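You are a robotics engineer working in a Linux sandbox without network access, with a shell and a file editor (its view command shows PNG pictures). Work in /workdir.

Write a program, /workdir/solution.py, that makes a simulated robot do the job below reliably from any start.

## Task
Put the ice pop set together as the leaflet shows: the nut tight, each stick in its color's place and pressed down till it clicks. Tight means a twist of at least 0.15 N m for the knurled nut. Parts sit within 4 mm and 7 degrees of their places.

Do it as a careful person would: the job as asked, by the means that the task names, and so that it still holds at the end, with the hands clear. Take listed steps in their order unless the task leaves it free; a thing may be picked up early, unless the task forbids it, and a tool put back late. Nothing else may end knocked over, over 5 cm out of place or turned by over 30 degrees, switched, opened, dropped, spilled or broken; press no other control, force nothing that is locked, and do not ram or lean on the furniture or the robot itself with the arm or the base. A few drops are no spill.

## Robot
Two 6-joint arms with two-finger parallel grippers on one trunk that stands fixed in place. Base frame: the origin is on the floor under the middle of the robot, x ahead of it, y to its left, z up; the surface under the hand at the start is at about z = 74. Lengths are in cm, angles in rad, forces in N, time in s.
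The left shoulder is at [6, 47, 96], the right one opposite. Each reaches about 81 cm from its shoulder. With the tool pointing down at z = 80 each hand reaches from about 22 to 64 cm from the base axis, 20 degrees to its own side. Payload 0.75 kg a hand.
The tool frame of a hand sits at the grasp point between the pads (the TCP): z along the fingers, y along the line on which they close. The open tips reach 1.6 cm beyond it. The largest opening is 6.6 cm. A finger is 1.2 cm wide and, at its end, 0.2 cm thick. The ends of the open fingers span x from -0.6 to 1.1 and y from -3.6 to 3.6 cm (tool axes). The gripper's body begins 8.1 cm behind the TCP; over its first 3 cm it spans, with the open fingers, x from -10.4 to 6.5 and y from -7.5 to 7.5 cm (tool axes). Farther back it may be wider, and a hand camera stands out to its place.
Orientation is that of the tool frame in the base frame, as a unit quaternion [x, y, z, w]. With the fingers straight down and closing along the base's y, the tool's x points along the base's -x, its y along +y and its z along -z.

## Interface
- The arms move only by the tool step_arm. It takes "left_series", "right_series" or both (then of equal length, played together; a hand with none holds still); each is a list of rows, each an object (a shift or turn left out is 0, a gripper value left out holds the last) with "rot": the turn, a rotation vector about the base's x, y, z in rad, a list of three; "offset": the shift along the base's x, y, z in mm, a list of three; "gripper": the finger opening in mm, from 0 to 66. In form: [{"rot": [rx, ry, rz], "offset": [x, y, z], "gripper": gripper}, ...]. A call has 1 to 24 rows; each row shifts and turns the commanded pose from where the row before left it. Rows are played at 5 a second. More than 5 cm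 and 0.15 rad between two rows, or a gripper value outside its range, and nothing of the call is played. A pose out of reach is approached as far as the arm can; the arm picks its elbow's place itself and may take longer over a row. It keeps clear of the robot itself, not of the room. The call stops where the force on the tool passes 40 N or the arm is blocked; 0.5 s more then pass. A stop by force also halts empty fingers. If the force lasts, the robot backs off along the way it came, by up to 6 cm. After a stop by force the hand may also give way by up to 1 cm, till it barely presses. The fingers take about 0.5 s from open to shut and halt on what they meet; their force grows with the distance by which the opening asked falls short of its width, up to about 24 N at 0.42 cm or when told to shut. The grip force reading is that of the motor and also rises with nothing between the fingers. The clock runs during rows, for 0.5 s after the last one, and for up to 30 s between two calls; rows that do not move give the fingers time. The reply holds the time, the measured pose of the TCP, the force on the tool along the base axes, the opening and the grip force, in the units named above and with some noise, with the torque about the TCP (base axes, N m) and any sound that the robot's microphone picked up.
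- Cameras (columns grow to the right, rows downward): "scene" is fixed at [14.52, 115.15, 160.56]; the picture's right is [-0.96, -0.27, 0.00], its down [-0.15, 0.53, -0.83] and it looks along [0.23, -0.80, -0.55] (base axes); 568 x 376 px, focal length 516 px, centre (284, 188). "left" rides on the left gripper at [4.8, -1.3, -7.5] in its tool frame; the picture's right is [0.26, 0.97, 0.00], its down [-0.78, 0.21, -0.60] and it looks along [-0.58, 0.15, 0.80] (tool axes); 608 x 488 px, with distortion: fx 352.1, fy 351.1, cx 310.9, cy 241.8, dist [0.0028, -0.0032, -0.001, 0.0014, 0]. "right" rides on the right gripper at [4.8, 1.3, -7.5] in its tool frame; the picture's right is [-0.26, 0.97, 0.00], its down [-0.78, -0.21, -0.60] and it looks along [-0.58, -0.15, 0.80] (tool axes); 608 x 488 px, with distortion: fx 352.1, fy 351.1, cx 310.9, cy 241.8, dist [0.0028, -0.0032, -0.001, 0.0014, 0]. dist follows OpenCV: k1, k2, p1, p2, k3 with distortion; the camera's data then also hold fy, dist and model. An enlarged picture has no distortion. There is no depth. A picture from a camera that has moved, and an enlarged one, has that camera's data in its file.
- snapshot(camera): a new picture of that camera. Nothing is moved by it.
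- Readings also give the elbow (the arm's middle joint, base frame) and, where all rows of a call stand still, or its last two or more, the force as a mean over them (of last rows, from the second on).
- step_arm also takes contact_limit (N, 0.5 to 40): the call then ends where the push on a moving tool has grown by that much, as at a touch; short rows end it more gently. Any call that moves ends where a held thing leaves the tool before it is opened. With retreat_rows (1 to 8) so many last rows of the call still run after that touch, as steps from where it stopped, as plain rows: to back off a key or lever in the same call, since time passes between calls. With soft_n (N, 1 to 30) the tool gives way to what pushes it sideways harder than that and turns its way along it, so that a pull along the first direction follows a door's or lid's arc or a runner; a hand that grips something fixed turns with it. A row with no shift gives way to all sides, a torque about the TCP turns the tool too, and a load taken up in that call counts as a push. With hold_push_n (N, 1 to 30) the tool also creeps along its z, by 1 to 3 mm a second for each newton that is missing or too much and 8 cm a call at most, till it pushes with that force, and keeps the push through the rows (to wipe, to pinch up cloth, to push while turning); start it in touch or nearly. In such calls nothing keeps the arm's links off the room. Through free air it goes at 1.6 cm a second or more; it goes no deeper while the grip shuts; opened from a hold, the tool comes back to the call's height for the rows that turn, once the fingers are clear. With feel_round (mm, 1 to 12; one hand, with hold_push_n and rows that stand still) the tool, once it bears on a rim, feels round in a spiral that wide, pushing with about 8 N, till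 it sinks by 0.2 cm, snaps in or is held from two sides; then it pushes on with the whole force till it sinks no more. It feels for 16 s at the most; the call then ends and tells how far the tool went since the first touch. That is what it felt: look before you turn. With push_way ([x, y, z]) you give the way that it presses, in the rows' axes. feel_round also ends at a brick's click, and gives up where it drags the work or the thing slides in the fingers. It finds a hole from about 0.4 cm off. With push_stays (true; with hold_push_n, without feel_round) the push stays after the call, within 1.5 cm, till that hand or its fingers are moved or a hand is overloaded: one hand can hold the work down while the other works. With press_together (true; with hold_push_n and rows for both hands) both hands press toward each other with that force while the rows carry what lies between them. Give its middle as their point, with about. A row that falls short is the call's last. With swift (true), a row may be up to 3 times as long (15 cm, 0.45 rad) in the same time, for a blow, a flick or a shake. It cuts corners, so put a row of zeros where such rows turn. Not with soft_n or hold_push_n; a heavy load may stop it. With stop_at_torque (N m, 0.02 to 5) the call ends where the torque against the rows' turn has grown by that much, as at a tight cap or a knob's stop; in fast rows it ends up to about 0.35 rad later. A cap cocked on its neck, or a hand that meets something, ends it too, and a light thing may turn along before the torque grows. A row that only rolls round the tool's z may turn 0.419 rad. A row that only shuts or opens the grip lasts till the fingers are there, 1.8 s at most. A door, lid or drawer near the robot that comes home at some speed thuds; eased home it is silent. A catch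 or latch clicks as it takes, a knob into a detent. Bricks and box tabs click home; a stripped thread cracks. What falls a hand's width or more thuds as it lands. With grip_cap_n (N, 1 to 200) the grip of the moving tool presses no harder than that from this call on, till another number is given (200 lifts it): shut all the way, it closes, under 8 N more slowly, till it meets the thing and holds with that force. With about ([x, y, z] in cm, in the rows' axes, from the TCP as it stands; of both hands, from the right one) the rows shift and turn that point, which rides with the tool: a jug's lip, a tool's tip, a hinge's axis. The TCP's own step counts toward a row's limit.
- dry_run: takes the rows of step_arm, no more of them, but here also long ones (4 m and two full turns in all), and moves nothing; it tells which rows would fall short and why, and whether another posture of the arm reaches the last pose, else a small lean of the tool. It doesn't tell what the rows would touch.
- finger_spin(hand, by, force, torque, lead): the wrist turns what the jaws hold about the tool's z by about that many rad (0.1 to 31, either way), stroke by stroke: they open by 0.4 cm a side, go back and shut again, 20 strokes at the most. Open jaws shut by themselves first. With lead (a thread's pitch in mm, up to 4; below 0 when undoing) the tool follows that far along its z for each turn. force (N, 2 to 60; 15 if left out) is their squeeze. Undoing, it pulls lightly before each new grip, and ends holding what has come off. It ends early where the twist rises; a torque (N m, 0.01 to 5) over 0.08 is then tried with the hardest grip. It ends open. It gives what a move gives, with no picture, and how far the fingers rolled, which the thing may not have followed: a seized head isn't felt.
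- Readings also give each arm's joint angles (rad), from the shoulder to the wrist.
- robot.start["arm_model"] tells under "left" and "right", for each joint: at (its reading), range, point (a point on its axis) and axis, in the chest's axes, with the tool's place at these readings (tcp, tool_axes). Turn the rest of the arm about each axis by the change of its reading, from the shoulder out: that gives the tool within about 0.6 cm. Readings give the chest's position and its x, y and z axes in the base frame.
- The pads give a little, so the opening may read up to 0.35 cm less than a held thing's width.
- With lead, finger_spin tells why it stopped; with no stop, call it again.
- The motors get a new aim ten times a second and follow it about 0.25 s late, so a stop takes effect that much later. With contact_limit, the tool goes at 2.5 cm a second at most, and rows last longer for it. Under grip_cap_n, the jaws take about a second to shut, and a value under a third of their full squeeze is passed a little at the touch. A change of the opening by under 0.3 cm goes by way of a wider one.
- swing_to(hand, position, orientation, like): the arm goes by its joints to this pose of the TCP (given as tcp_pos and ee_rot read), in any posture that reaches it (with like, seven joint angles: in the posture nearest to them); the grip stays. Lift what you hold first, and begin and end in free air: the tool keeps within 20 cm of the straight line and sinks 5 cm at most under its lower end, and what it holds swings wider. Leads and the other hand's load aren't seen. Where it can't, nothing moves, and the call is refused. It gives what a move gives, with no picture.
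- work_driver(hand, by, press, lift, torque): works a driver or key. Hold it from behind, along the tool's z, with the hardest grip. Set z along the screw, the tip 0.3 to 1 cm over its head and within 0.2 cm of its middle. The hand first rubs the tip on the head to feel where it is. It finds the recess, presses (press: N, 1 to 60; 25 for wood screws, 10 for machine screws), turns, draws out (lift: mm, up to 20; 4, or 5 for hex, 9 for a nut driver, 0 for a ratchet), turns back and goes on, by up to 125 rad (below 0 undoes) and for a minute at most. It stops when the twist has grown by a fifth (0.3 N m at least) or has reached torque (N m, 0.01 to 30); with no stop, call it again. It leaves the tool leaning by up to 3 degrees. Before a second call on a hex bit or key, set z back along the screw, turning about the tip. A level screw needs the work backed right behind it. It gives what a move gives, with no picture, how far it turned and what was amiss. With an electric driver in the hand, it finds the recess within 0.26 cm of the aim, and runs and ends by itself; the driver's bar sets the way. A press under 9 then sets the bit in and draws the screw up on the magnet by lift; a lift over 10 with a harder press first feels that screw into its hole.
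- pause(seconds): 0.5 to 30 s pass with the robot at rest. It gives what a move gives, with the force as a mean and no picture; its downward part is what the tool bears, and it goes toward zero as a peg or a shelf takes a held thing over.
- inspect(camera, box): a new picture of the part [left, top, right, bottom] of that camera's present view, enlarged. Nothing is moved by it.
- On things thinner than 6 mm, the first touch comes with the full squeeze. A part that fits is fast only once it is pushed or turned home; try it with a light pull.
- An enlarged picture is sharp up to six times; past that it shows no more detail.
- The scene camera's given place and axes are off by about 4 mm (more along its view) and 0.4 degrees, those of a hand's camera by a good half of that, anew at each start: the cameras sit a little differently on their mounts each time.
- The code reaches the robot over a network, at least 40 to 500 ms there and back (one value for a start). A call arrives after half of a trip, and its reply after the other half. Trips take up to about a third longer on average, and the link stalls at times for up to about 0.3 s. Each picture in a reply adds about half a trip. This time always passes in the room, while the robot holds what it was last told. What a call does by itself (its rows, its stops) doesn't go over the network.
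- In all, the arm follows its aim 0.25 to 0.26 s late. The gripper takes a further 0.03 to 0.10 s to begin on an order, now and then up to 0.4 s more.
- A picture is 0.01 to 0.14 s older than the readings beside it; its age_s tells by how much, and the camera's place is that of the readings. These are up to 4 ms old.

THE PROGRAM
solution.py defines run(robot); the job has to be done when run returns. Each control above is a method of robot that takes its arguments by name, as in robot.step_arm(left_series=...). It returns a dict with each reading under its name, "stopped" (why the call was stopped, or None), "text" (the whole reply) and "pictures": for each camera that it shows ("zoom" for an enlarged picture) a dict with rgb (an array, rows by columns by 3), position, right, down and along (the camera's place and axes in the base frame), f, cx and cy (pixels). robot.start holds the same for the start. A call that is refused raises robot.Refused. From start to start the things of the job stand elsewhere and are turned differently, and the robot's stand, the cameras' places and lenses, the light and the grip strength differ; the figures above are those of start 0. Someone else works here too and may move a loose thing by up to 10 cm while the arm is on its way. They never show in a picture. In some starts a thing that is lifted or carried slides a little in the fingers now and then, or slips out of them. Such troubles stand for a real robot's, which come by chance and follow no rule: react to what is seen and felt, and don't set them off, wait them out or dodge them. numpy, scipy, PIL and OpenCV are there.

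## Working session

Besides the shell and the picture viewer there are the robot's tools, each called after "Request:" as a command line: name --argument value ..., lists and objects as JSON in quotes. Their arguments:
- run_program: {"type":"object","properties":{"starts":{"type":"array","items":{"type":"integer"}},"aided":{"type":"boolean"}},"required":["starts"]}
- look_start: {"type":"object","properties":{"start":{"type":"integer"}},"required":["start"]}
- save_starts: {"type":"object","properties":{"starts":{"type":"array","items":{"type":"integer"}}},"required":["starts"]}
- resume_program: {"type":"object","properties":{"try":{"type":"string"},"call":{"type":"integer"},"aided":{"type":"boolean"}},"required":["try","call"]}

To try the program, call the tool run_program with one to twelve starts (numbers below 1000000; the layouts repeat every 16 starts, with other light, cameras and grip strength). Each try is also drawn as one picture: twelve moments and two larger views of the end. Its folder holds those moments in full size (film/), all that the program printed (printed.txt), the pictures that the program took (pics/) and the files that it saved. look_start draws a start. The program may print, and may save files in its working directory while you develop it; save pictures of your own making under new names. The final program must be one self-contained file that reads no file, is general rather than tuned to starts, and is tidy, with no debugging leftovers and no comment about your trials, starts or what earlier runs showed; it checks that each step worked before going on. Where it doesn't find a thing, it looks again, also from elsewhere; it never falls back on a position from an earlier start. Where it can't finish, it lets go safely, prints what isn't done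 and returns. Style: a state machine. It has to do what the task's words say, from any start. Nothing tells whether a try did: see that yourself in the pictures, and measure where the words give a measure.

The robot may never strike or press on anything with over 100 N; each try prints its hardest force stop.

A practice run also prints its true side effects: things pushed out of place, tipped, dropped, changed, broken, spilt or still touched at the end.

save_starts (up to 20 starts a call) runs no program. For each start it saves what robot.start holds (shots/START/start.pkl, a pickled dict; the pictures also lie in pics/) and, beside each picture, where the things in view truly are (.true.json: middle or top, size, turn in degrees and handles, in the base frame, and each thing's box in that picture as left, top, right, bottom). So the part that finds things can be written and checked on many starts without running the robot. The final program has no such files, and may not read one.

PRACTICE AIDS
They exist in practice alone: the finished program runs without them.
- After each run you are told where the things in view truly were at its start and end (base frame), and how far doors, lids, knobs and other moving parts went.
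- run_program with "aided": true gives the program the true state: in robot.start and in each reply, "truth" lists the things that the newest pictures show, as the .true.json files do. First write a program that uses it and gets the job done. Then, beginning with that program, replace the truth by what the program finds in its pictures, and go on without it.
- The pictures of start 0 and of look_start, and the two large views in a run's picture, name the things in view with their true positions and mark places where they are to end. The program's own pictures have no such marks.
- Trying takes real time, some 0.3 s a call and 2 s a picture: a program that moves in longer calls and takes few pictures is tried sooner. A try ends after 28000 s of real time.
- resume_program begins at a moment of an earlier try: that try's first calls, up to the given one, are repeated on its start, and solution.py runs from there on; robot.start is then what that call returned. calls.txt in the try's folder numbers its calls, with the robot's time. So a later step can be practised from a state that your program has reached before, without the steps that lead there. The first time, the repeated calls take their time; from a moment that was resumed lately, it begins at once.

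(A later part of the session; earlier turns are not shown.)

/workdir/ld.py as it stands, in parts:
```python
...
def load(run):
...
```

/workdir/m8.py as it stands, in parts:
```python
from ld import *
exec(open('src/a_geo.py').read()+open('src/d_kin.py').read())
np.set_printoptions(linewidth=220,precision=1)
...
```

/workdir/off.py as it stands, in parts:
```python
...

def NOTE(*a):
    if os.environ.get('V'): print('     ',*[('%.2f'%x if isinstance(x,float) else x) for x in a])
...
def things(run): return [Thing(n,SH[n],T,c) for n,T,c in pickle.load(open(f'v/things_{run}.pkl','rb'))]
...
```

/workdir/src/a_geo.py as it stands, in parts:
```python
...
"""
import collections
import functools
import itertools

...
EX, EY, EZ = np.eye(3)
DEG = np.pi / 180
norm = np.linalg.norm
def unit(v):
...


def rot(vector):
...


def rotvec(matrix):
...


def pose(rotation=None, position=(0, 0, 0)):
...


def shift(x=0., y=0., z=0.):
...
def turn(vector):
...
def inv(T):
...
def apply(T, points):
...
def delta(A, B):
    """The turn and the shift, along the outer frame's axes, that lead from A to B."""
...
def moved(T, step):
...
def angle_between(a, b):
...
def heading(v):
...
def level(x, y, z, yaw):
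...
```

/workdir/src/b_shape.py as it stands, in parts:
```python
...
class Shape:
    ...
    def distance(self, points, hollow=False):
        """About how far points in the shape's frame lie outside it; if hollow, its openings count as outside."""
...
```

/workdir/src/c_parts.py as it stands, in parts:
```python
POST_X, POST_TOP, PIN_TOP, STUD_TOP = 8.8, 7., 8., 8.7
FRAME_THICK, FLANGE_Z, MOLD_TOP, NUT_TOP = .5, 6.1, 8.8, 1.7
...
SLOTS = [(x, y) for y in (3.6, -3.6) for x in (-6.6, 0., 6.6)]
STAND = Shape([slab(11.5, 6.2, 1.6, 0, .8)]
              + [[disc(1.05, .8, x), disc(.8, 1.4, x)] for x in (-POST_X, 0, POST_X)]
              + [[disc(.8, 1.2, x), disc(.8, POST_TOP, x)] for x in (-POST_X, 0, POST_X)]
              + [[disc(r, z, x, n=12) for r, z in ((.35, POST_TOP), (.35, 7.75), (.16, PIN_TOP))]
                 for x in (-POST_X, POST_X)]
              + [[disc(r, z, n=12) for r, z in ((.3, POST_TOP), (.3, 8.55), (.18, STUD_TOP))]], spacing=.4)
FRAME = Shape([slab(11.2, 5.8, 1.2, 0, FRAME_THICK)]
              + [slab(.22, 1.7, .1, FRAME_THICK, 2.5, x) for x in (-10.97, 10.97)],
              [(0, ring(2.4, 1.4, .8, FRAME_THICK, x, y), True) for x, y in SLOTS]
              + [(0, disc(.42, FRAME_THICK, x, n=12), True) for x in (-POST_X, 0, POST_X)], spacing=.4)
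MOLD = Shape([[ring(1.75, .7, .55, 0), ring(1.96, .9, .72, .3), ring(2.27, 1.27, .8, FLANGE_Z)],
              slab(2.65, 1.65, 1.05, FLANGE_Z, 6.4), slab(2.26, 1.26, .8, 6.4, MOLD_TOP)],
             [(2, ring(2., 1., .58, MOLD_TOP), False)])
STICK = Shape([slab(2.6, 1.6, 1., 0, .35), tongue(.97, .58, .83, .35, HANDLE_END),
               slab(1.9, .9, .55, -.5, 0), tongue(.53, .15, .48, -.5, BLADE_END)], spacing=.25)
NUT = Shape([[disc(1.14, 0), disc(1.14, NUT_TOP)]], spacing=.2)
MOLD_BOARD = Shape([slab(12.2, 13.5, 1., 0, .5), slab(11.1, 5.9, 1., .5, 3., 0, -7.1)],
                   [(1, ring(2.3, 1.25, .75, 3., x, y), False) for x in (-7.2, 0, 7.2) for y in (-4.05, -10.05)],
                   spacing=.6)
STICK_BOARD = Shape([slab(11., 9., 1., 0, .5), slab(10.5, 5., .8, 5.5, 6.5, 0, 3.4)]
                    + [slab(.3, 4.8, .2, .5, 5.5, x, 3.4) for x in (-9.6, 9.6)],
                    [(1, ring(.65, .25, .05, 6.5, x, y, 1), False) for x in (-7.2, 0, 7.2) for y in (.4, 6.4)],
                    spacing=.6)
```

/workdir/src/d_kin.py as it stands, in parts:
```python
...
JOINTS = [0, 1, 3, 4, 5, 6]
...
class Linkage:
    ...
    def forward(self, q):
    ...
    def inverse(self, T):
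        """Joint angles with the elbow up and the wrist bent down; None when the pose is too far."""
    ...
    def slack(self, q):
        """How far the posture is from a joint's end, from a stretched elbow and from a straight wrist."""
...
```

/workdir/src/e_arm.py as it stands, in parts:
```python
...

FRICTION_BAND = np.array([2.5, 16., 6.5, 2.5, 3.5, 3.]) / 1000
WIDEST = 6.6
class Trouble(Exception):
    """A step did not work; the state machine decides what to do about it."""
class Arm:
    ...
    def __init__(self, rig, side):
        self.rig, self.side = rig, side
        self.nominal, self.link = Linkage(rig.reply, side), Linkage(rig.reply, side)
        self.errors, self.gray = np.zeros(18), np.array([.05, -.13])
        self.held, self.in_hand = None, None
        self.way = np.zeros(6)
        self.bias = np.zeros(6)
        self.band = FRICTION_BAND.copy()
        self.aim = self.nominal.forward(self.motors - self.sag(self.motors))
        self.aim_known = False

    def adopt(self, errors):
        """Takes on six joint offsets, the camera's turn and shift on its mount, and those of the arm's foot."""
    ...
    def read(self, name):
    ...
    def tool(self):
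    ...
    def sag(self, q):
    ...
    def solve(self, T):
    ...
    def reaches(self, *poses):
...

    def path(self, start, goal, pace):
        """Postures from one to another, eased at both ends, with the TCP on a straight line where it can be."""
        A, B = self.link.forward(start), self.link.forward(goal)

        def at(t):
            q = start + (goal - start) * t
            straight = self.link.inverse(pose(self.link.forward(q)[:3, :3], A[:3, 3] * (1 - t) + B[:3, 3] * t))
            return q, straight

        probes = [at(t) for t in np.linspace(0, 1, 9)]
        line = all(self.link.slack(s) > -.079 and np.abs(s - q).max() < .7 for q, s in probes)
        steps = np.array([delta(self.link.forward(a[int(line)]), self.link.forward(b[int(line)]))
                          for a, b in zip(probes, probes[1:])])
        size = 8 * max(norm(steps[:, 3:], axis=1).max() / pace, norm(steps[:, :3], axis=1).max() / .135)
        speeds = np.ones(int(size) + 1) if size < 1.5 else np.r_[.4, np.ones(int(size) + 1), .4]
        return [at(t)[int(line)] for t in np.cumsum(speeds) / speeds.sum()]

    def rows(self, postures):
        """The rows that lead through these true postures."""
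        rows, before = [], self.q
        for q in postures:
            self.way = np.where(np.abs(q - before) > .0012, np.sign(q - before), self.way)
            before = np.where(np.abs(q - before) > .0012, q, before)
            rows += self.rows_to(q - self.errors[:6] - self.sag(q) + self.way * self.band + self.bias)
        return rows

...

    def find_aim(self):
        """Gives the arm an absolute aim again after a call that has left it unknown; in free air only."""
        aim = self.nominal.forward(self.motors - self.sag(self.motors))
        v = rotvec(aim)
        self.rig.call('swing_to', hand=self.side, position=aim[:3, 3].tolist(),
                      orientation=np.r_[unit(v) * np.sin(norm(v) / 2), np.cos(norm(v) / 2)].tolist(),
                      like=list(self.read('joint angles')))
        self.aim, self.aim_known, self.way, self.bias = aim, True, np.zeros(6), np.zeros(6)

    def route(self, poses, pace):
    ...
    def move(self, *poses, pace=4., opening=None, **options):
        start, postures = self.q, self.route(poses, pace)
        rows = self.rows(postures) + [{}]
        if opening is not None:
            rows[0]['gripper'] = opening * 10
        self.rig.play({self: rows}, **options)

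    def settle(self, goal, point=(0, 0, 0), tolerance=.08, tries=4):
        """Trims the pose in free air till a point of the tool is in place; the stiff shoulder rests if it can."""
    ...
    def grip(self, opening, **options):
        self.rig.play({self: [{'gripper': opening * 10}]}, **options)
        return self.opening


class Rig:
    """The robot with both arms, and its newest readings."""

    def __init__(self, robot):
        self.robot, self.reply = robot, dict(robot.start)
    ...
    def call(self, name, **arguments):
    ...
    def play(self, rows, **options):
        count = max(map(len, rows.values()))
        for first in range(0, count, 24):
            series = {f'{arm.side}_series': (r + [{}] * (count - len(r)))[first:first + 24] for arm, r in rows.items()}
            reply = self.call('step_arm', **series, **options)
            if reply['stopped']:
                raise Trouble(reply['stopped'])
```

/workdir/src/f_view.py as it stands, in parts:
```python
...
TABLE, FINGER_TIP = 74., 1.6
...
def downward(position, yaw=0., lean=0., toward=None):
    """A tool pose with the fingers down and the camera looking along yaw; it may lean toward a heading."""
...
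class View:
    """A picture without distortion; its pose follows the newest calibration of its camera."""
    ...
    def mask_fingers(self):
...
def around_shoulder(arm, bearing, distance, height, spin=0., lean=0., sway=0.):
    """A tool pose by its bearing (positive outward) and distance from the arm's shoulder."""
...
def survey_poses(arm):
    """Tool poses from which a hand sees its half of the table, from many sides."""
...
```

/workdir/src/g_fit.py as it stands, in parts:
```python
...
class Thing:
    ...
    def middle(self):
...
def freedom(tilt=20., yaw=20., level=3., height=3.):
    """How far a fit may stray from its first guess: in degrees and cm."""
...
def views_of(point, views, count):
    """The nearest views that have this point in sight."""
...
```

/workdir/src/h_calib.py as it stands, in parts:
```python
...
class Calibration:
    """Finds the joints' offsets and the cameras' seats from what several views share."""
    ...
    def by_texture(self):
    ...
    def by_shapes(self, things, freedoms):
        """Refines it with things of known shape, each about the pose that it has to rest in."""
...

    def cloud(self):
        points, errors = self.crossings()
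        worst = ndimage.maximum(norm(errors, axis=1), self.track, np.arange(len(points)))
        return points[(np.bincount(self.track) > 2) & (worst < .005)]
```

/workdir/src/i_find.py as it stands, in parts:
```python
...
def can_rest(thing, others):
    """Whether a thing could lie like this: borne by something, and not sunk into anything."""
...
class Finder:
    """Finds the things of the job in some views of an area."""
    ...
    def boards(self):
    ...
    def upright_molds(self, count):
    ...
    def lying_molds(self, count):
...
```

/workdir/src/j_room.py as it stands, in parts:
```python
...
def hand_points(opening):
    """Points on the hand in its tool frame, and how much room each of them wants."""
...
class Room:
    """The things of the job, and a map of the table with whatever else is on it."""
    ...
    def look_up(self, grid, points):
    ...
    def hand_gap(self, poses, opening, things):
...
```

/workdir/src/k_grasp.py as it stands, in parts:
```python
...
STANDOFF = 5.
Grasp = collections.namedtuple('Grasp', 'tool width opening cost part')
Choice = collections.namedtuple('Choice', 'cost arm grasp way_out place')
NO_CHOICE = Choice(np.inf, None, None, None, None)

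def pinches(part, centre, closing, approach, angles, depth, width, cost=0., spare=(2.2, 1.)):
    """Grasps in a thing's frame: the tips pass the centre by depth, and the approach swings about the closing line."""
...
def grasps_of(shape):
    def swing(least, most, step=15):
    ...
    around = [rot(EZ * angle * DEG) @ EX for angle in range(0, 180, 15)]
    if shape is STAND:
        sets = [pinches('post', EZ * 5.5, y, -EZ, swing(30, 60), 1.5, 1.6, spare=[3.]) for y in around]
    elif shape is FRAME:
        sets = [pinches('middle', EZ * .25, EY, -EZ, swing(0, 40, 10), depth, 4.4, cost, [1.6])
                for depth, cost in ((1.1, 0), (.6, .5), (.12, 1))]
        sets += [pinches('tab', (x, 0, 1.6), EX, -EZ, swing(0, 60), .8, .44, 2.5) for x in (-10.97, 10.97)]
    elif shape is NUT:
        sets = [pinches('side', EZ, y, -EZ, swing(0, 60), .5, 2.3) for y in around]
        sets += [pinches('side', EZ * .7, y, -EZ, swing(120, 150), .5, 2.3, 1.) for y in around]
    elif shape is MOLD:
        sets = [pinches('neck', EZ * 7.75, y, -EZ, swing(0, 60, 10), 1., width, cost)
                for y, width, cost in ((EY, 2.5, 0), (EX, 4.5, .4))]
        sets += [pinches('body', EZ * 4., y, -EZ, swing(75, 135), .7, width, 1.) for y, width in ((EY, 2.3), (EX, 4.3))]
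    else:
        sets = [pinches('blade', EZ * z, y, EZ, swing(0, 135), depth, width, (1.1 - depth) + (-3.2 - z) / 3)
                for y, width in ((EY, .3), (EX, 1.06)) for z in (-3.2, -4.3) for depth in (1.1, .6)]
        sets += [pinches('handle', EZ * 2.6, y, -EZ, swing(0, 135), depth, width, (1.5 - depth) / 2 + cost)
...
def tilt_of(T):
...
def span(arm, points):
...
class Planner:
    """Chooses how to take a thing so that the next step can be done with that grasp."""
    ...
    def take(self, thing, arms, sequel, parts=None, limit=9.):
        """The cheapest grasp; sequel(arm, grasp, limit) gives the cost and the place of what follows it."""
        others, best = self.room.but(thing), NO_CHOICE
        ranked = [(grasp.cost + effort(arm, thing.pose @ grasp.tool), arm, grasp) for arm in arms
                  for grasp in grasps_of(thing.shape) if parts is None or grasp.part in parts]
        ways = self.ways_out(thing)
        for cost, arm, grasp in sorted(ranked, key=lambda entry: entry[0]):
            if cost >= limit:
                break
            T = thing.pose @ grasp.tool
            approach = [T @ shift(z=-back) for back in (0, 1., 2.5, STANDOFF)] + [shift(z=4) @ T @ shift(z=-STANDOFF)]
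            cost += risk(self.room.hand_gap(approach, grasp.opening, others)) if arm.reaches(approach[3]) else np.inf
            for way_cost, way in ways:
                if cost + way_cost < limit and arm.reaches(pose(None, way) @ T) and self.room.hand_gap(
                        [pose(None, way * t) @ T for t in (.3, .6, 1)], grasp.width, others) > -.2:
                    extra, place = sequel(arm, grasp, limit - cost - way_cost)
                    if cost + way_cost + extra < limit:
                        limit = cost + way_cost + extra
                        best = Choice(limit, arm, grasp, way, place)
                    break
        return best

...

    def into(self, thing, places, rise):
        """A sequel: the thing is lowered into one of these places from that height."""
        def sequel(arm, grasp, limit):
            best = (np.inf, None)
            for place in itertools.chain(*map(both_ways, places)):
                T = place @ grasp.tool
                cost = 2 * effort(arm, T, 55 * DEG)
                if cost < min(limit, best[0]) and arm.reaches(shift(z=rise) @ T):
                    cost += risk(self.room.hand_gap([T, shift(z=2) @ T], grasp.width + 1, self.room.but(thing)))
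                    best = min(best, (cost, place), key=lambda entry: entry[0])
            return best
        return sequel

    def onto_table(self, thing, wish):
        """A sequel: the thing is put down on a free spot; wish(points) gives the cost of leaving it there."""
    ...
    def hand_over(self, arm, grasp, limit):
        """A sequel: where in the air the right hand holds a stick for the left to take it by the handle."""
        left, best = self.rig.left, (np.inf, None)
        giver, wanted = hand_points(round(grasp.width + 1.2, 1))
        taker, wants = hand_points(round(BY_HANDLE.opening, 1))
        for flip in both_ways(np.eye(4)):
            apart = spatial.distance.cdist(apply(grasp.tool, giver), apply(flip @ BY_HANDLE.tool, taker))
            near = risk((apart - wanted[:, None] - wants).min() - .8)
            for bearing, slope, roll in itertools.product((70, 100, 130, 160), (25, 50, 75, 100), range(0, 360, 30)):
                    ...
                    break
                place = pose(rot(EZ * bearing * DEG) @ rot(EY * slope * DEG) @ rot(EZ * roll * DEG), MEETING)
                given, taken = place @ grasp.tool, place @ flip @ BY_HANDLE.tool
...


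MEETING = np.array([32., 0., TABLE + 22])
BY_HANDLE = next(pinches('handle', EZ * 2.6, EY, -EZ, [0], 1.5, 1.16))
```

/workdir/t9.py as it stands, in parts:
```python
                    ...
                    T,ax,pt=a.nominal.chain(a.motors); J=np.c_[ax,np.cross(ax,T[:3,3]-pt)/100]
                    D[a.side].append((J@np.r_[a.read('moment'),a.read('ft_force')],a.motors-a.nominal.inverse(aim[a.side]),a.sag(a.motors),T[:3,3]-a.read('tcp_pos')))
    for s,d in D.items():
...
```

View /workdir/v/a.png

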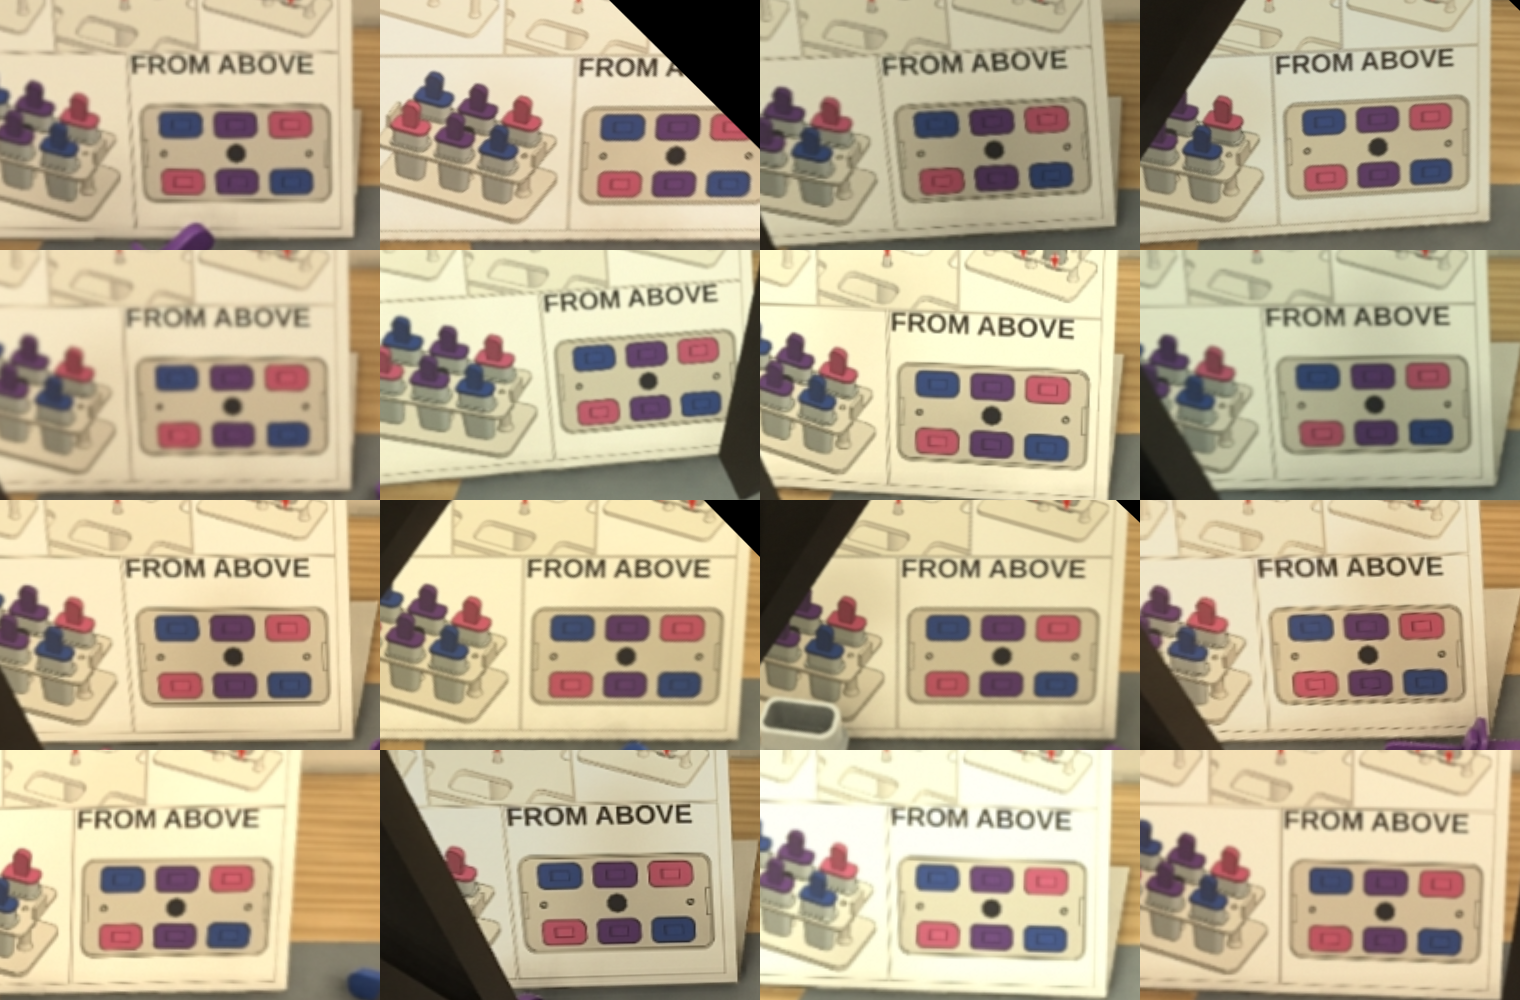

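```bash
cd /workdir
python - <<'E'
import re
s=open('src/e_arm.py').read()
a=s.index("    def path(self"); b=s.index("    def rows(self")
s=s[:a]+'''    def path(self, start, goal, pace):
        """Postures from one to another, eased at both ends; the TCP goes straight and a load stays level if it can."""
        A, B = self.link.forward(start), self.link.forward(goal)

        def by_joints(t):
            return start + (goal - start) * t

        def straight(t, levelling=0.):
            R = self.link.forward(by_joints(t))[:3, :3]
            up = R @ (A[2, :3] * (1 - t) + B[2, :3] * t)
            R = rot(unit(np.cross(up, EZ)) * angle_between(up, EZ) * levelling) @ R
            return self.link.inverse(pose(R, A[:3, 3] * (1 - t) + B[:3, 3] * t))

        probes = np.linspace(0, 1, 13)
        for at in (functools.partial(straight, levelling=1.), straight, by_joints):
            if all(self.link.slack(at(t)) > -.075 and np.abs(at(t) - by_joints(t)).max() < .9 for t in probes):
                break
        poses = [self.link.forward(at(t)) for t in probes]
        steps = np.array([delta(a, b) for a, b in zip(poses, poses[1:])])
        size = len(steps) * max(norm(steps[:, 3:], axis=1).max() / pace, norm(steps[:, :3], axis=1).max() / .135)
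        speeds = np.ones(int(size) + 1) if size < 1.5 else np.r_[.4, np.ones(int(size) + 1), .4]
        return [at(t) for t in np.cumsum(speeds) / speeds.sum()]

'''+s[b:]
s=s.replace("""        start, postures = self.q, self.route(poses, pace)
        rows = self.rows(postures) + [{}]
        if opening is not None:
            rows[0]['gripper'] = opening * 10
        self.rig.play({self: rows}, **options)
""","""        rows = self.rows(self.route(poses, pace)) + [{}]
        if opening is not None:
            rows[len(rows) // 2]['gripper'] = opening * 10
        return self.rig.play({self: rows}, **options)
""")
s=s.replace("""        return self.opening


class Rig""","""        return self.opening

    def look(self):
        return View(self.rig.call('snapshot', camera=self.side)['pictures'][self.side], self)


class Rig""")
s=s.replace("""    def find_aim(self):""","""    def lose_aim(self):
        self.aim, self.aim_known = self.nominal.forward(self.motors - self.sag(self.motors)), False
        self.way, self.bias = np.zeros(6), np.zeros(6)

    def find_aim(self):""")
s=s.replace("""        aim = self.nominal.forward(self.motors - self.sag(self.motors))
        v = rotvec(aim)
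        self.rig.call('swing_to', hand=self.side, position=aim[:3, 3].tolist(),""","""        self.lose_aim()
        v = rotvec(self.aim)
        self.rig.call('swing_to', hand=self.side, position=self.aim[:3, 3].tolist(),""")
s=s.replace("        self.aim, self.aim_known, self.way, self.bias = aim, True, np.zeros(6), np.zeros(6)\n","        self.aim_known = True\n")
s=s.replace("""        self.way = np.zeros(6)
        self.bias = np.zeros(6)
        self.band = FRICTION_BAND.copy()
        self.aim = self.nominal.forward(self.motors - self.sag(self.motors))
        self.aim_known = False
""","""        self.lose_aim()
""").replace("self.band","FRICTION_BAND")
s=s.replace("""            if reply['stopped']:
                raise Trouble(reply['stopped'])
""","""            for arm in rows:
                if reply['stopped'] or f'{arm.side} hand out of reach' in reply['text']:
                    arm.lose_aim()
            if reply['stopped']:
                raise Trouble(reply['stopped'])
        return reply
""")
open('src/e_arm.py','w').write(s)

s=open('src/k_grasp.py').read()
s=s.replace("'Choice', 'cost arm grasp way_out place')","'Choice', 'cost thing arm grasp way_out place')").replace("Choice(np.inf, None, None, None, None)","Choice(np.inf, *[None] * 5)").replace("Choice(limit, arm,","Choice(limit, thing, arm,")
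s=s.replace("rot(EZ * roll * DEG), MEETING)","rot(EZ * roll * DEG), meeting)").replace("MEETING = np.array([32., 0., TABLE + 22])\n","")
s=s.replace("        left, best = self.rig.left, (np.inf, None)\n","        left, best, meeting = self.rig.left, (np.inf, None), (self.room.front + 13, 0, TABLE + 14)\n")
open('src/k_grasp.py','w').write(s)
s=open('src/a_geo.py').read().replace("import collections\n","import collections\nimport enum\n"); open('src/a_geo.py','w').write(s)
s=open('src/h_calib.py').read(); s=s[:s.index("    def cloud(self)")]+"\n"; open('src/h_calib.py','w').write(s)
E
cat > src/l_hands.py <<'E'
# ---------------------------------------------------------------- handling things

def parking(arm):
    return around_shoulder(arm, .55, 32, 28, 0., -.2)


class Hands:
    """Carries out what the planner has chosen, and checks each move by sight and touch."""

    def __init__(self, rig, room):
        self.rig, self.room = rig, room

    @staticmethod
    def bulk(arm):
        """Points on the hand and on its load, in the tool frame."""
        points = hand_points(WIDEST)[0]
        return np.vstack([points, apply(arm.in_hand, arm.held.shape.cloud)]) if arm.held else points

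    def raised(self, arm, T, floor):
        """A pose with the hand and its load above a level; it is drawn toward the shoulder if it has to be."""
        inward = arm.link.shoulder + unit((T[:3, 3] - arm.link.shoulder) * [1, 1, 0]) * 40 - T[:3, 3]
        upright = unit(np.cross(T[:3, 2], -EZ)) * tilt_of(T)
        for pull, right in sorted(itertools.product(np.linspace(0, 1, 11), repeat=2), key=lambda s: s[0] + 2 * s[1]):
            goal = moved(T, np.r_[upright * right, inward * [pull, pull, 0]])
            goal = shift(z=max(floor - apply(goal, self.bulk(arm))[:, 2].min(), 0)) @ goal
            if arm.reaches(goal):
                break
        return goal

    def travel(self, arm, goal, opening=None):
        """Goes to a pose over the top of the things on the way."""
        start = arm.tool
        line = np.linspace(start[:2, 3], goal[:2, 3], 20)
        floor = 2.5 + max([TABLE + 9] + [apply(thing.pose, thing.shape.cloud)[:, 2].max() for thing in self.room.but(arm.held)
                                         if norm(line - thing.middle[:2], axis=1).min() < 20])
        for extra in range(0, 10, 2):
            up, over = (self.raised(arm, T, floor + extra) for T in (start, goal))
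            postures = arm.path(arm.solve(up), arm.solve(over), 5.)
            if min(apply(arm.link.forward(q), self.bulk(arm))[:, 2].min() for q in postures) > floor - 1:
                break
        if not arm.aim_known:
            arm.move(up)
            arm.find_aim()
        arm.bias = np.zeros(6)
        arm.move(up, over, goal, pace=3. if arm.held else 4.5, opening=opening)

    def park(self, arm):
        if norm(arm.tool[:3, 3] - parking(arm)[:3, 3]) > 4:
            self.travel(arm, parking(arm), None if arm.held else WIDEST)

    def make_room(self, arm, point):
        """Parks the other arm if it is anywhere near the way to a point."""
        other = self.rig.right if arm is self.rig.left else self.rig.left
        if norm(np.linspace(arm.tool[:2, 3], point[:2], 9) - other.tool[:2, 3], axis=1).min() < 36:
            self.park(other)

    def locate(self, thing, views, least=.35, reach=.8):
        """Corrects the place of a thing that rests where it was seen before."""
        seen = fit(thing, views, reach, RESTING, self.room.but(thing))
        NOTE('locate', thing.name, thing.colour, seen.score, seen.in_view, delta(thing.pose, seen.pose) / [DEG, DEG, DEG, 1, 1, 1], keep=[seen]) #DEBUG
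        if seen.score < least:
            raise Trouble(f'the {thing.name} is not where it was')
        thing.pose = seen.pose

    def inspect_load(self, arm, reach=.8):
        """Finds how the load sits in the fingers, and gives the view that showed it."""
        view, thing = arm.look(), arm.held
        loose = np.array([4 * DEG, 12 * DEG, 4 * DEG, .4, .2, .4])
        seen = fit(thing.at(view.tool @ arm.in_hand), [view], reach, loose, axes=view.tool[:3, :3])
        NOTE('load', thing.name, seen.score, seen.in_view, delta(arm.in_hand, inv(view.tool) @ seen.pose) / [DEG, DEG, DEG, 1, 1, 1], arm.opening, keep=[seen]) #DEBUG
        if seen.score < .25:
            raise Trouble(f'the {thing.name} is not in the fingers as it should be')
        arm.in_hand, thing.pose = inv(view.tool) @ seen.pose, seen.pose
        return view

    def close_on(self, arm, thing, grasp):
        """Goes in from the standoff and shuts the fingers."""
        goal = thing.pose @ grasp.tool
        arm.move(goal @ shift(z=-2.3), pace=2.)
        e1 = arm.settle(goal @ shift(z=-2.3), tolerance=.15)
        arm.move(goal, pace=1.)
        e2 = arm.settle(goal, tolerance=.15, tries=2)
        width = arm.grip(0)
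        NOTE('grip', thing.name, grasp.part, grasp.width, width, e1[3:], e2[3:], delta(goal, arm.tool) / [DEG, DEG, DEG, 1, 1, 1]) #DEBUG
        if not -.45 < width - grasp.width < .3:
            arm.grip(grasp.opening)
            raise Trouble(f'the fingers missed the {thing.name}')
        arm.held, arm.in_hand = thing, inv(arm.tool) @ thing.pose
        arm.in_hand[1, 3] = inv(grasp.tool)[1, 3]

    def seize(self, choice):
        arm, thing, grasp = choice.arm, choice.thing, choice.grasp
        NOTE('seize', thing.name, thing.colour, thing.middle, arm.side, grasp.part, grasp.width, 'tilt', tilt_of(thing.pose @ grasp.tool) / DEG, 'then', tilt_of(choice.place @ grasp.tool) / DEG, 'cost', choice.cost, choice.way_out) #DEBUG
        self.make_room(arm, thing.middle)
        self.travel(arm, thing.pose @ grasp.tool @ shift(z=-STANDOFF), grasp.opening)
        self.locate(thing, [arm.look()])
        self.close_on(arm, thing, grasp)

    def pick(self, choice):
        self.seize(choice)
        choice.arm.move(pose(None, choice.way_out) @ choice.arm.tool, pace=1.5)
        self.inspect_load(choice.arm)

    def lower(self, arm, place, height, tolerance=.08, point=(0, 0, 0)):
        """Brings the load to a height over its place, with one of its points as exact as asked."""
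        goal = shift(z=height) @ place @ inv(arm.in_hand)
        arm.move(goal, pace=1.5)
        error = arm.settle(goal, apply(arm.in_hand, point), tolerance)
        NOTE('lower', height, error / [DEG, DEG, DEG, 1, 1, 1]) #DEBUG

    def height_over(self, arm, place):
        return (arm.tool @ arm.in_hand)[2, 3] - place[2, 3]

    def let_go(self, arm, spare=1.2):
        arm.held.pose, arm.held = arm.tool @ arm.in_hand, None
        arm.grip(min(arm.opening + spare, WIDEST))
        arm.move(arm.tool @ shift(z=-STANDOFF), pace=2.)

    def put_down(self, arm, place):
        thing = arm.held
        self.make_room(arm, place[:3, 3])
        self.travel(arm, shift(z=3) @ place @ inv(arm.in_hand))
        self.lower(arm, place, .8, .2)
        arm.move(shift(z=-.15) @ place @ inv(arm.in_hand), pace=.5)
        NOTE('put', thing.name, place[:3, 3], self.height_over(arm, place)) #DEBUG
        self.let_go(arm, 2.)
        thing.pose = place
        self.find_again(arm, thing)

    def find_again(self, arm, thing):
        """Looks from several sides how a thing has come to lie."""
        views = [arm.look()] + self.look_around(arm, thing.middle, 2)
        seen = fit(thing, views, 1.6, FREE, self.room.but(thing))
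        NOTE('again', thing.name, seen.score, delta(thing.pose, seen.pose) / [DEG, DEG, DEG, 1, 1, 1], keep=[seen]) #DEBUG
        if seen.score < .42 or not can_rest(seen, self.room.but(thing)):
            raise Trouble(f'the {thing.name} did not stay where it was put')
        thing.pose = seen.pose

    def look_around(self, arm, point, count, height=18.):
        """Views of a point from different sides."""
        bearing, views = heading(point - arm.link.shoulder), []
        for spin in np.linspace(-1, 1, count) * (.3 + .45 * count) * (1 if arm.q[5] > 0 else -1):
            for lean in (0, .3, .6):
                T = downward(point * [1, 1, 0] + EZ * (TABLE + height), bearing + spin, lean, bearing)
                T = pose(None, -rot(EZ * (bearing + spin)) @ EX * .45 * (T[2, 3] - point[2]) - rot(EZ * bearing) @ EX * lean * 12) @ T
                if arm.reaches(T) and self.room.hand_gap([T], WIDEST, self.room.but(arm.held)) > 1:
                    self.travel(arm, T, None if arm.held else WIDEST)
                    views.append(arm.look())
                    break
        return views

    def pass_over(self, place):
        """The left hand takes the right hand's stick by its handle."""
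        left, right = self.rig.arms
        stick = right.held
        self.make_room(right, place[:3, 3])
        self.travel(right, place @ inv(right.in_hand))
        own = self.inspect_load(right, .5)
        self.travel(left, stick.pose @ BY_HANDLE.tool @ shift(z=-STANDOFF - 1), BY_HANDLE.opening)
        seen = fit(stick, [left.look(), own], 1.2)
        NOTE('meet', seen.score, delta(stick.pose, seen.pose) / [DEG, DEG, DEG, 1, 1, 1], keep=[seen]) #DEBUG
        if seen.score < .35:
            raise Trouble('the left hand does not see the stick')
        stick.pose = seen.pose
        self.close_on(left, stick, BY_HANDLE)
        self.let_go(right, 2.)
        self.inspect_load(left)


E
cat > src/m_job.py <<'E'
# ---------------------------------------------------------------- the state machine

State = enum.Enum('State', 'CALIBRATE SURVEY STAND FRAME NUT MOLDS STICKS CHECK RECOVER LEAVE DONE')
LEAFLET = ('blue', 'purple', 'pink', 'pink', 'purple', 'blue')
EASY_SPAN, LIFTING_SPAN = 38., 63.5


def cheapest(choices):
    return min(choices, key=lambda choice: choice.cost, default=NO_CHOICE)


def sits(thing, seat, slack=.4):
    """Whether a thing is in this seat, either way round."""
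    off = inv(seat) @ thing.pose
    return norm(off[:3, 3]) < slack and off[2, 2] > .98 and (abs(off[0, 0]) > .98 or thing.shape is NUT)


class Job:
    """Each state is a method that does one step and gives the next state."""

    def __init__(self, robot):
        self.rig = Rig(robot)
        self.left, self.right = self.rig.arms
        self.room = self.planner = self.hands = None
        self.tight, self.clicked, self.troubles = False, set(), collections.Counter()

    def run(self, state=State.CALIBRATE):
        while state is not State.DONE:
            CHECKPOINT(self, state) #DEBUG
            try:
                state = getattr(self, state.name.lower())()
            except (Trouble, self.rig.robot.Refused) as trouble:
                print(f'{state.name}: {trouble}')
                NOTE('TROUBLE', trouble) #DEBUG
                self.troubles[state] += 1
                state = State.RECOVER

    # ------------------------------------------------ what is where

    def all(self, shape):
        return [thing for thing in self.room.things if thing.shape is shape]

    def the(self, shape):
        if not self.all(shape):
            raise Trouble('a part has not been found')
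        return self.all(shape)[0]

    def seat(self, shape, slot=None):
        height = {FRAME: 0, NUT: FRAME_THICK, MOLD: FRAME_THICK - FLANGE_Z, STICK: FRAME_THICK - FLANGE_Z + MOLD_TOP}
        return self.the(STAND).pose @ shift(*((0, 0) if slot is None else SLOTS[slot]), POST_TOP + height[shape])

    def seated(self, shape, slot=None, slack=.4):
        return next((thing for thing in self.all(shape) if sits(thing, self.seat(shape, slot), slack)), None)

    def assembled(self):
        parts = [self.the(STAND), self.seated(FRAME), self.seated(NUT, slack=1.5)]
        parts += [self.seated(shape, slot, .9) for shape in (MOLD, STICK) for slot in range(6)]
        return [part for part in parts if part and part is not self.left.held]

    def loose(self, shape):
        return [thing for thing in self.all(shape) if thing not in self.assembled()]

    def locate_set(self, views):
        """Corrects the place of the stand and of all that is on it."""
        parts = self.assembled()
        leader = self.seated(FRAME) or self.the(STAND)
        before = leader.pose
        self.hands.locate(leader, views)
        for part in parts:
            if part is not leader:
                part.pose = leader.pose @ inv(before) @ part.pose

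    def shift_aside(self, things, arm):
        """Lays one of these things where an arm can take it better; if none can be taken, one that is in the way."""
        neighbours = [other for shape in (MOLD, STICK, NUT) for other in self.loose(shape)
                      if other not in things and any(norm(other.middle - thing.middle) < 11 for thing in things)]
        for group in (things, neighbours):
            choice = cheapest(self.planner.take(thing, self.rig.arms, self.planner.onto_table(
                thing, self.wish_for(thing, things if group is neighbours else [])), limit=30.) for thing in group)
            if choice.thing:
                self.hands.pick(choice)
                self.hands.put_down(choice.arm, choice.place)
                return
        raise Trouble(f'no way to take the {things[0].name}' if things else 'a part has not been found')

    def wish_for(self, thing, shunned):
        """The cost of leaving a thing at some points: it should be handy for the arm that takes it next."""
        arm = self.right if thing.shape is STICK else self.left

        def wish(points):
            crowding = sum(np.maximum(14 - norm((points - other.middle)[:, :2], axis=1), 0) for other in shunned)
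            return ((np.maximum(span(arm, points) - 48, 0) / 4) ** 2 + crowding
                    + .01 * norm((points - thing.middle)[:, :2], axis=1))
        return wish

    # ------------------------------------------------ states

    def survey_views(self):
        views = []
        for arm in self.rig.arms:
            for T in survey_poses(arm) + [around_shoulder(arm, -.6, 45, 28, .2, .2)]:
                arm.move(T, pace=4.8)
                views.append(arm.look())
            arm.move(parking(arm))
        return views

    def calibrate(self):
        for arm in self.rig.arms:
            arm.find_aim()
            arm.move(parking(arm), opening=WIDEST)
        views = self.survey_views()
        calibration = Calibration(views, self.rig.arms)
        calibration.by_texture()
        finder = Finder(views)
        plates = finder.stand() + finder.frame()
        molds = finder.upright_molds(6)
        plates += [board for board in finder.boards() if board.shape is STICK_BOARD]
        for thing in plates + molds:
            x, y, z = thing.pose[:3, 3]
            thing.pose = level(x, y, z if thing in molds else TABLE + 2 * (thing.shape is FRAME), heading(thing.pose[:, 0]))
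        calibration.by_shapes(plates + molds, [freedom(tilt=.03, height=.5 if t in molds else .01) for t in plates + molds])
        for view in views:
            view.mask_fingers()
        self.take_stock(views, [])
        return State.STAND

    def take_stock(self, views, expected):
        """Checks the things that were known, searches for all others and maps the table."""
        known = []
        for thing in expected:
            seen = fit(thing, views_of(thing.middle, views, 10), .5, freedom(tilt=3, height=.3), [t for t in expected if t is not thing])
            NOTE('stock', thing.name, seen.score, seen.in_view) #DEBUG
            if seen.score > .42:
                thing.pose = seen.pose
                known.append(thing)
        finder = Finder(views, known)

        def lacking(shape, count=1, colour=None):
            return count - sum(thing.shape is shape and thing.colour == colour for thing in finder.known)

        if lacking(STAND):
            finder.stand()
        if lacking(FRAME):
            finder.frame()
        if lacking(MOLD, 6):
            finder.upright_molds(lacking(MOLD, 6))
        if lacking(MOLD_BOARD) or lacking(STICK_BOARD):
            finder.boards()
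        Room(views, finder.known)
        for colour in set(LEAFLET):
            if lacking(STICK, 2, colour):
                finder.sticks(colour, lacking(STICK, 2, colour))
        if lacking(NUT):
            finder.nut()
        if lacking(MOLD, 6):
            finder.lying_molds(lacking(MOLD, 6))
        self.room = Room(views, finder.known)
        self.planner, self.hands = Planner(self.rig, self.room), Hands(self.rig, self.room)

    def survey(self):
        self.take_stock(self.survey_views(), self.room.things)
        return State.STAND

    def stand(self):
        """Sets the stand where the left hand can work on it from straight above."""
        stand, arm = self.the(STAND), self.left
        if abs(span(arm, stand.middle) - EASY_SPAN) < 11 or self.seated(FRAME):
            return State.FRAME
        haul = self.planner.haul(stand, arm, LIFTING_SPAN - 2 * self.troubles[State.STAND])
        swept = np.vstack([apply(stand.pose, STAND.cloud) + haul * t + EZ * z for t in (0, .5, 1) for z in (0, 1.5, 3)])
        in_the_way = [thing for shape in (MOLD, STICK, NUT) for thing in self.all(shape)
                      if spatial.Delaunay(swept[:, :2]).find_simplex(apply(thing.pose, shape.cloud)[:, :2]).max() >= 0]
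        if in_the_way:
            self.shift_aside(in_the_way, None)
            return State.STAND
        choice = self.planner.take(stand, [arm], self.planner.onto_table(
            stand, lambda points: ((span(arm, points) - EASY_SPAN) / 5) ** 2), limit=20.)
        if not choice.thing:
            raise Trouble('no way to take the stand')
        self.hands.seize(choice)
        NOTE('haul', haul, span(arm, stand.middle)) #DEBUG
        if haul.any():
            arm.move(pose(None, haul + EZ * .5) @ arm.tool, pace=1.)
        arm.move(shift(z=4) @ arm.tool, pace=1.)
        self.hands.inspect_load(arm)
        self.hands.put_down(arm, choice.place)
        stand.pose = level(*stand.pose[:3, 3], heading(stand.pose[:, 0]))
        return State.STAND

    def frame(self):
        frame, arm = self.the(FRAME), self.left
        if self.seated(FRAME):
            return State.NUT
        choice = self.planner.take(frame, [arm], self.planner.into(frame, [self.seat(FRAME)], 5), ['middle'], 15.)
        if not choice.thing:
            self.shift_aside([frame], arm)
            return State.FRAME
        way_round = inv(self.seat(FRAME)) @ choice.place
        views = []
        for back in (7., 0.):
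            self.hands.travel(arm, shift(z=5) @ choice.place @ choice.grasp.tool @ shift(x=back), WIDEST)
            views.append(arm.look())
        self.locate_set(views)
        self.hands.pick(choice)
        place = self.seat(FRAME) @ way_round
        self.hands.travel(arm, shift(z=4) @ place @ inv(arm.in_hand))
        self.hands.inspect_load(arm, .5)
        self.hands.lower(arm, place, STUD_TOP - POST_TOP + .5)
        arm.look() #DEBUG
        arm.move(shift(z=-.3) @ place @ inv(arm.in_hand), pace=.4)
        NOTE('frame down', delta(place, arm.tool @ arm.in_hand) / [DEG, DEG, DEG, 1, 1, 1]) #DEBUG
        arm.look() #DEBUG
        if self.hands.height_over(arm, place) > .5:
            raise Trouble('the frame did not go over the pins')
        self.hands.let_go(arm)
        frame.pose = place
        self.locate_set([arm.look()])
        return State.FRAME

    def nut(self):
        nut, arm = self.the(NUT), self.left
        if self.tight:
            return State.MOLDS
        seats = [self.seat(NUT) @ turn(EZ * angle) for angle in np.arange(6) * np.pi / 6]
        choice = self.planner.take(nut, [arm], self.planner.into(nut, seats, 5), ['top'])
        if not choice.thing:
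            self.shift_aside([nut], arm)
            return State.NUT
        way_round = inv(self.seat(NUT)) @ choice.place
        self.hands.pick(choice)
        self.hands.travel(arm, shift(z=5) @ choice.place @ inv(arm.in_hand))
        self.locate_set([self.hands.inspect_load(arm, .5)])
        place = self.seat(NUT) @ way_round
        self.hands.lower(arm, place, 1.7)
        arm.look() #DEBUG
        arm.move(shift(z=.6) @ place @ inv(arm.in_hand), pace=.3)
        NOTE('nut down', delta(place, arm.tool @ arm.in_hand) / [DEG, DEG, DEG, 1, 1, 1]) #DEBUG
        arm.look() #DEBUG
        for _ in range(4):
            reply = self.rig.call('finger_spin', hand='left', by=20., torque=.25, lead=1.)
            NOTE('spun', reply['stopped'], delta(place, arm.tool @ arm.in_hand) / [DEG, DEG, DEG, 1, 1, 1], arm.opening) #DEBUG
            arm.look() #DEBUG
            if 'twist' in reply['text']:
                break
        arm.lose_aim()
        self.hands.let_go(arm)
        nut.pose, self.tight = place, True
        self.locate_set([arm.look()])
        return State.NUT

    def molds(self):
        arm, free = self.left, [slot for slot in range(6) if not self.seated(MOLD, slot)]
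        if not free:
            return State.STICKS
        seats, choice = [self.seat(MOLD, slot) for slot in free], NO_CHOICE
        for mold in self.loose(MOLD):
            choice = cheapest([choice, self.planner.take(mold, [arm], self.planner.into(mold, seats, 10), ['neck'], min(choice.cost, 9.))])
        if not choice.thing:
            self.shift_aside(self.loose(MOLD), arm)
            return State.MOLDS
        mold, on_stand = choice.thing, inv(self.the(STAND).pose) @ choice.place
        self.hands.pick(choice)
        self.hands.travel(arm, shift(z=10) @ choice.place @ inv(arm.in_hand))
        self.locate_set([self.hands.inspect_load(arm, .5)])
        place = self.the(STAND).pose @ on_stand
        self.hands.lower(arm, place, 7., .2)
        self.hands.lower(arm, place, 2., .1, EZ * FLANGE_Z)
        arm.move(shift(z=-.1) @ place @ inv(arm.in_hand), pace=.7)
        NOTE('mold down', delta(place, arm.tool @ arm.in_hand) / [DEG, DEG, DEG, 1, 1, 1]) #DEBUG
        if self.hands.height_over(arm, place) > .8:
            raise Trouble('the mold did not go into its slot')
        self.hands.let_go(arm, 1.)
        mold.pose = place
        self.hands.locate(mold, [arm.look()], reach=.4)
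        return State.MOLDS

    def sticks(self):
        arm, free = self.left, [slot for slot in range(6) if slot not in self.clicked]
        if not free:
            return State.CHECK
        choice = NO_CHOICE
        for stick in self.loose(STICK):
            choice = cheapest([choice, self.planner.take(stick, [self.right], self.planner.hand_over, None, min(choice.cost, 9.))])
        if not choice.thing:
            self.shift_aside(self.loose(STICK), self.right)
            return State.STICKS
        stick = choice.thing
        self.hands.pick(choice)
        self.hands.pass_over(choice.place)
        slot = next(slot for slot in free if LEAFLET[slot] == stick.colour)
        mold = self.seated(MOLD, slot)
        _, place = self.planner.into(stick, [mold.pose @ shift(z=MOLD_TOP)], 8)(arm, BY_HANDLE, 99)
        on_mold = inv(mold.pose) @ place
        self.hands.travel(arm, shift(z=7) @ place @ inv(arm.in_hand))
        self.locate_set([self.hands.inspect_load(arm, .5)])
        place = mold.pose @ on_mold
        self.hands.lower(arm, place, 6., .2)
        self.hands.lower(arm, place, 1., .06)
        arm.look() #DEBUG
        for depth in (.3, 1., 2., 3.):
            reply = arm.move(shift(z=-depth) @ place @ inv(arm.in_hand), pace=.3) if depth < .5 else self.rig.play({arm: [{'offset': [0, 0, -2.5]}] * 4})
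            NOTE('stick down', depth, delta(place, arm.tool @ arm.in_hand) / [DEG, DEG, DEG, 1, 1, 1], arm.read('ft_force')) #DEBUG
            if 'click' in reply['text']:
                break
        arm.look() #DEBUG
        arm.move(arm.tool)
        self.hands.let_go(arm)
        stick.pose = place
        self.clicked.add(slot)
        self.hands.locate(stick, [arm.look()], reach=.4)
        return State.STICKS

    def check(self):
        return State.LEAVE

    def recover(self):
        return State.DONE

    def leave(self):
        for arm in self.rig.arms:
            self.hands.park(arm)
        return State.DONE


def run(robot):
    Job(robot).run()
E
python - <<'E'
s=open('/workdir/src/k_grasp.py').read()
s=s.replace("""        sets = [pinches('side', EZ, y, -EZ, swing(0, 60), .5, 2.3) for y in around]
""","""        sets = [pinches('top', EZ, y, -EZ, [0], .55, 2.3) for y in around]
        sets += [pinches('side', EZ, y, -EZ, swing(15, 60), .5, 2.3) for y in around]
""")
s=s.replace("""    def into(self, thing""",'''    def haul(self, thing, arm, farthest):
        """The shift along the table that brings a heavy thing this near to the shoulder and meets the least."""
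        if span(arm, thing.middle) < farthest:
            return np.zeros(3)
        cloud, others = apply(thing.pose, thing.shape.cloud), self.room.but(thing)
        ways = [rot(EZ * angle) @ EX * length for angle in np.arange(24) * np.pi / 12 for length in np.arange(1., 16)]

        def cost(way):
            passed = np.vstack([cloud + way * t for t in (.5, 1)])
            return (.1 * norm(way) + 9 * (not self.room.look_up(self.room.bare, cloud + way).all()) + sum(
                max(.3 - self.room.gap(passed, 0, [other], table=False), 0) * other.shape.radius / 6 for other in others))
        return min((way for way in ways if farthest - 1.1 < span(arm, thing.middle + way) < farthest), key=cost, default=np.zeros(3))

    def into(self, thing''')
open('/workdir/src/k_grasp.py','w').write(s)
s=open('/workdir/off.py').read().replace("def NOTE(*a):","def CHECKPOINT(*a): pass\ndef NOTE(*a,keep=None):"); open('/workdir/off.py','w').write(s)
E
cat > t13.py <<'E'
# offline run of the state machine on a perfect kinematic robot; perception is stubbed out
from off import *
import off
class Mock:
    class Refused(Exception): pass
    def __init__(s,start): s.start=start
def mock_job(run):
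    L=load(run); J=Job(Mock(L[0][2])); g=J.rig; del L
    e,_=pickle.load(open(f'v/cal_{run}.pkl','rb'))
    for a,x in zip(g.arms,e): a.adopt(x)
    R=Room.__new__(Room); R.__dict__.update(pickle.load(open(f'v/room_{run}.pkl','rb'))); R.things=things(run)
    J.room=R; J.planner=Planner(g,R); J.hands=H=Hands(g,R); J.calls=0
    def setq(a,q):
        j=np.zeros(7); j[JOINTS]=(q-a.errors[:6])*a.link.signs; g.reply[a.side+'_joint angles']=j
    for a in g.arms:
        setq(a,a.link.inverse(parking(a)))
        def move(*poses,pace=4.,opening=None,a=a,**k):
            worst=9
            for q in a.route(poses,min(pace,2)):
                T=a.link.forward(q)
                if pace>2.5:
                    held=[x.held for x in g.arms]
                    worst=min(worst,R.hand_gap([T],opening or a.opening,R.but(*held)))
                    if a.held and T[2,3]>TABLE+12: worst=min(worst,R.gap(apply(T@a.in_hand,a.held.shape.cloud),0,R.but(*held)))
                    o=g.left if a is g.right else g.right
                    d=spatial.distance.cdist(apply(T,hand_points(round(a.opening,1))[0]),apply(o.tool,H.bulk(o) if 0 else hand_points(round(o.opening,1))[0])).min()
                    if d<2.5: print('      HANDS NEAR %.1f'%d)
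            if worst<0: print('      near miss %.1f'%worst,a.side,a.held and a.held.name,T[:3,3])
            setq(a,q); J.calls+=1
            if opening is not None: g.reply[a.side+'_gripper_width']=opening
            return {'text':'click twist','stopped':None}
        a.move=move; a.settle=lambda *x,**k: np.zeros(6); a.look=lambda: None
        def grip(o,a=a): g.reply[a.side+'_gripper_width']=o or J.width; return a.opening
        a.grip=grip
    co=H.close_on
    def close_on(a,t,gr): J.width=gr.width; co(a,t,gr)
    H.close_on=close_on
    g.call=lambda *a,**k: {'text':'click twist','stopped':None}
    H.locate=lambda *a,**k: None
    def il(a,*x): a.held.pose=a.tool@a.in_hand
    H.inspect_load=il
    def f(t,*a,**k): t=t.at(t.pose); t.score=1; return t
    off.fit=f
    return J
def note(*a,keep=None):
    if a[0] in('seize','put','haul','TROUBLE'): print('  %.0fs'%(time.process_time()-t0),*[('%.1f'%x if isinstance(x,float) else np.round(x,1) if isinstance(x,np.ndarray) else x) for x in a if x is not None])
off.NOTE=note
if __name__=='__main__':
  for s in map(int,sys.argv[1:]):
    print('start',s); J=mock_job(f'01{int(s>7)}_start{s}'); t0=time.process_time(); J.run(State.STAND)
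E
export OMP_NUM_THREADS=1; python t13.py 0 14
```

```text
start 0
  1s seize stand [52.7  3.8 78.5] left post 1.6 tilt 30.1 then 30.0 cost 1.7 [0.  0.  3.5]
  1s haul [-0.5  0.9  0. ] 63.5
  1s put stand [44. 65. 74.] -0.2
  1s seize frame [61.4 29.1 77.2] left middle 4.4 tilt 10.0 then 10.0 cost 0.4 [0.  0.  3.5]
  5s seize nut [ 38.6 -17.8  74.8] right side 2.3 tilt 31.2 then 30.0 cost 3.4 [0.  0.  3.5]
  5s put nut [38.   6.5 74. ] -0.2
  5s seize nut [38.   6.5 74.8] left top 2.3 tilt 0.0 then 0.0 cost 2.1 [0.  0.  3.5]
  6s seize mold [40.4 11.3 78.3] left neck 2.5 tilt 0.2 then 0.0 cost 0.0 [0.  0.  3.5]
  6s seize mold [58.5 45.1 78.3] left neck 2.5 tilt 0.3 then 0.0 cost 0.1 [0.  0.  3.5]
  7s seize mold [38.5 36.5 78.3] left neck 2.5 tilt 0.2 then 0.0 cost 0.1 [0.  0.  3.5]
  7s seize mold [45.8 46.7 78.3] left neck 2.5 tilt 0.2 then 0.0 cost 0.1 [0.  0.  3.5]
  8s seize mold [37.9 22.9 78.3] left neck 2.5 tilt 0.5 then 0.0 cost 0.4 [0.  0.  3.5]
  8s seize mold [40.9 -1.6 78.3] left neck 2.5 tilt 9.9 then 10.0 cost 0.7 [0.  0.  3.5]
  11s seize stick pink [ 35.7 -23.9  75.8] right blade 1.1 tilt 16.4 then 140.0 cost 0.5 [0.  0.  3.5]
STICKS: the right arm cannot reach that pose
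  11s TROUBLE the right arm cannot reach that pose
start 14
  2s seize stick pink [48.8  1.1 75.6] right blade 1.1 tilt 14.6 then 0.0 cost 1.7 [0.  0.  3.5]
  2s put stick [ 49.1 -70.   75.6] -0.2
  2s seize stand [57.8  0.4 78.5] left post 1.6 tilt 44.9 then 45.0 cost 2.3 [0.  0.  3.5]
  2s haul [-6.1  3.5  0. ] 69.8
  3s put stand [44.  63.5 74. ] -0.1
  3s seize frame [61.7 28.9 77.2] left middle 4.4 tilt 10.0 then 10.0 cost 0.5 [0.  0.  3.5]
NUT: no way to take the nut
  4s TROUBLE no way to take the nut
```

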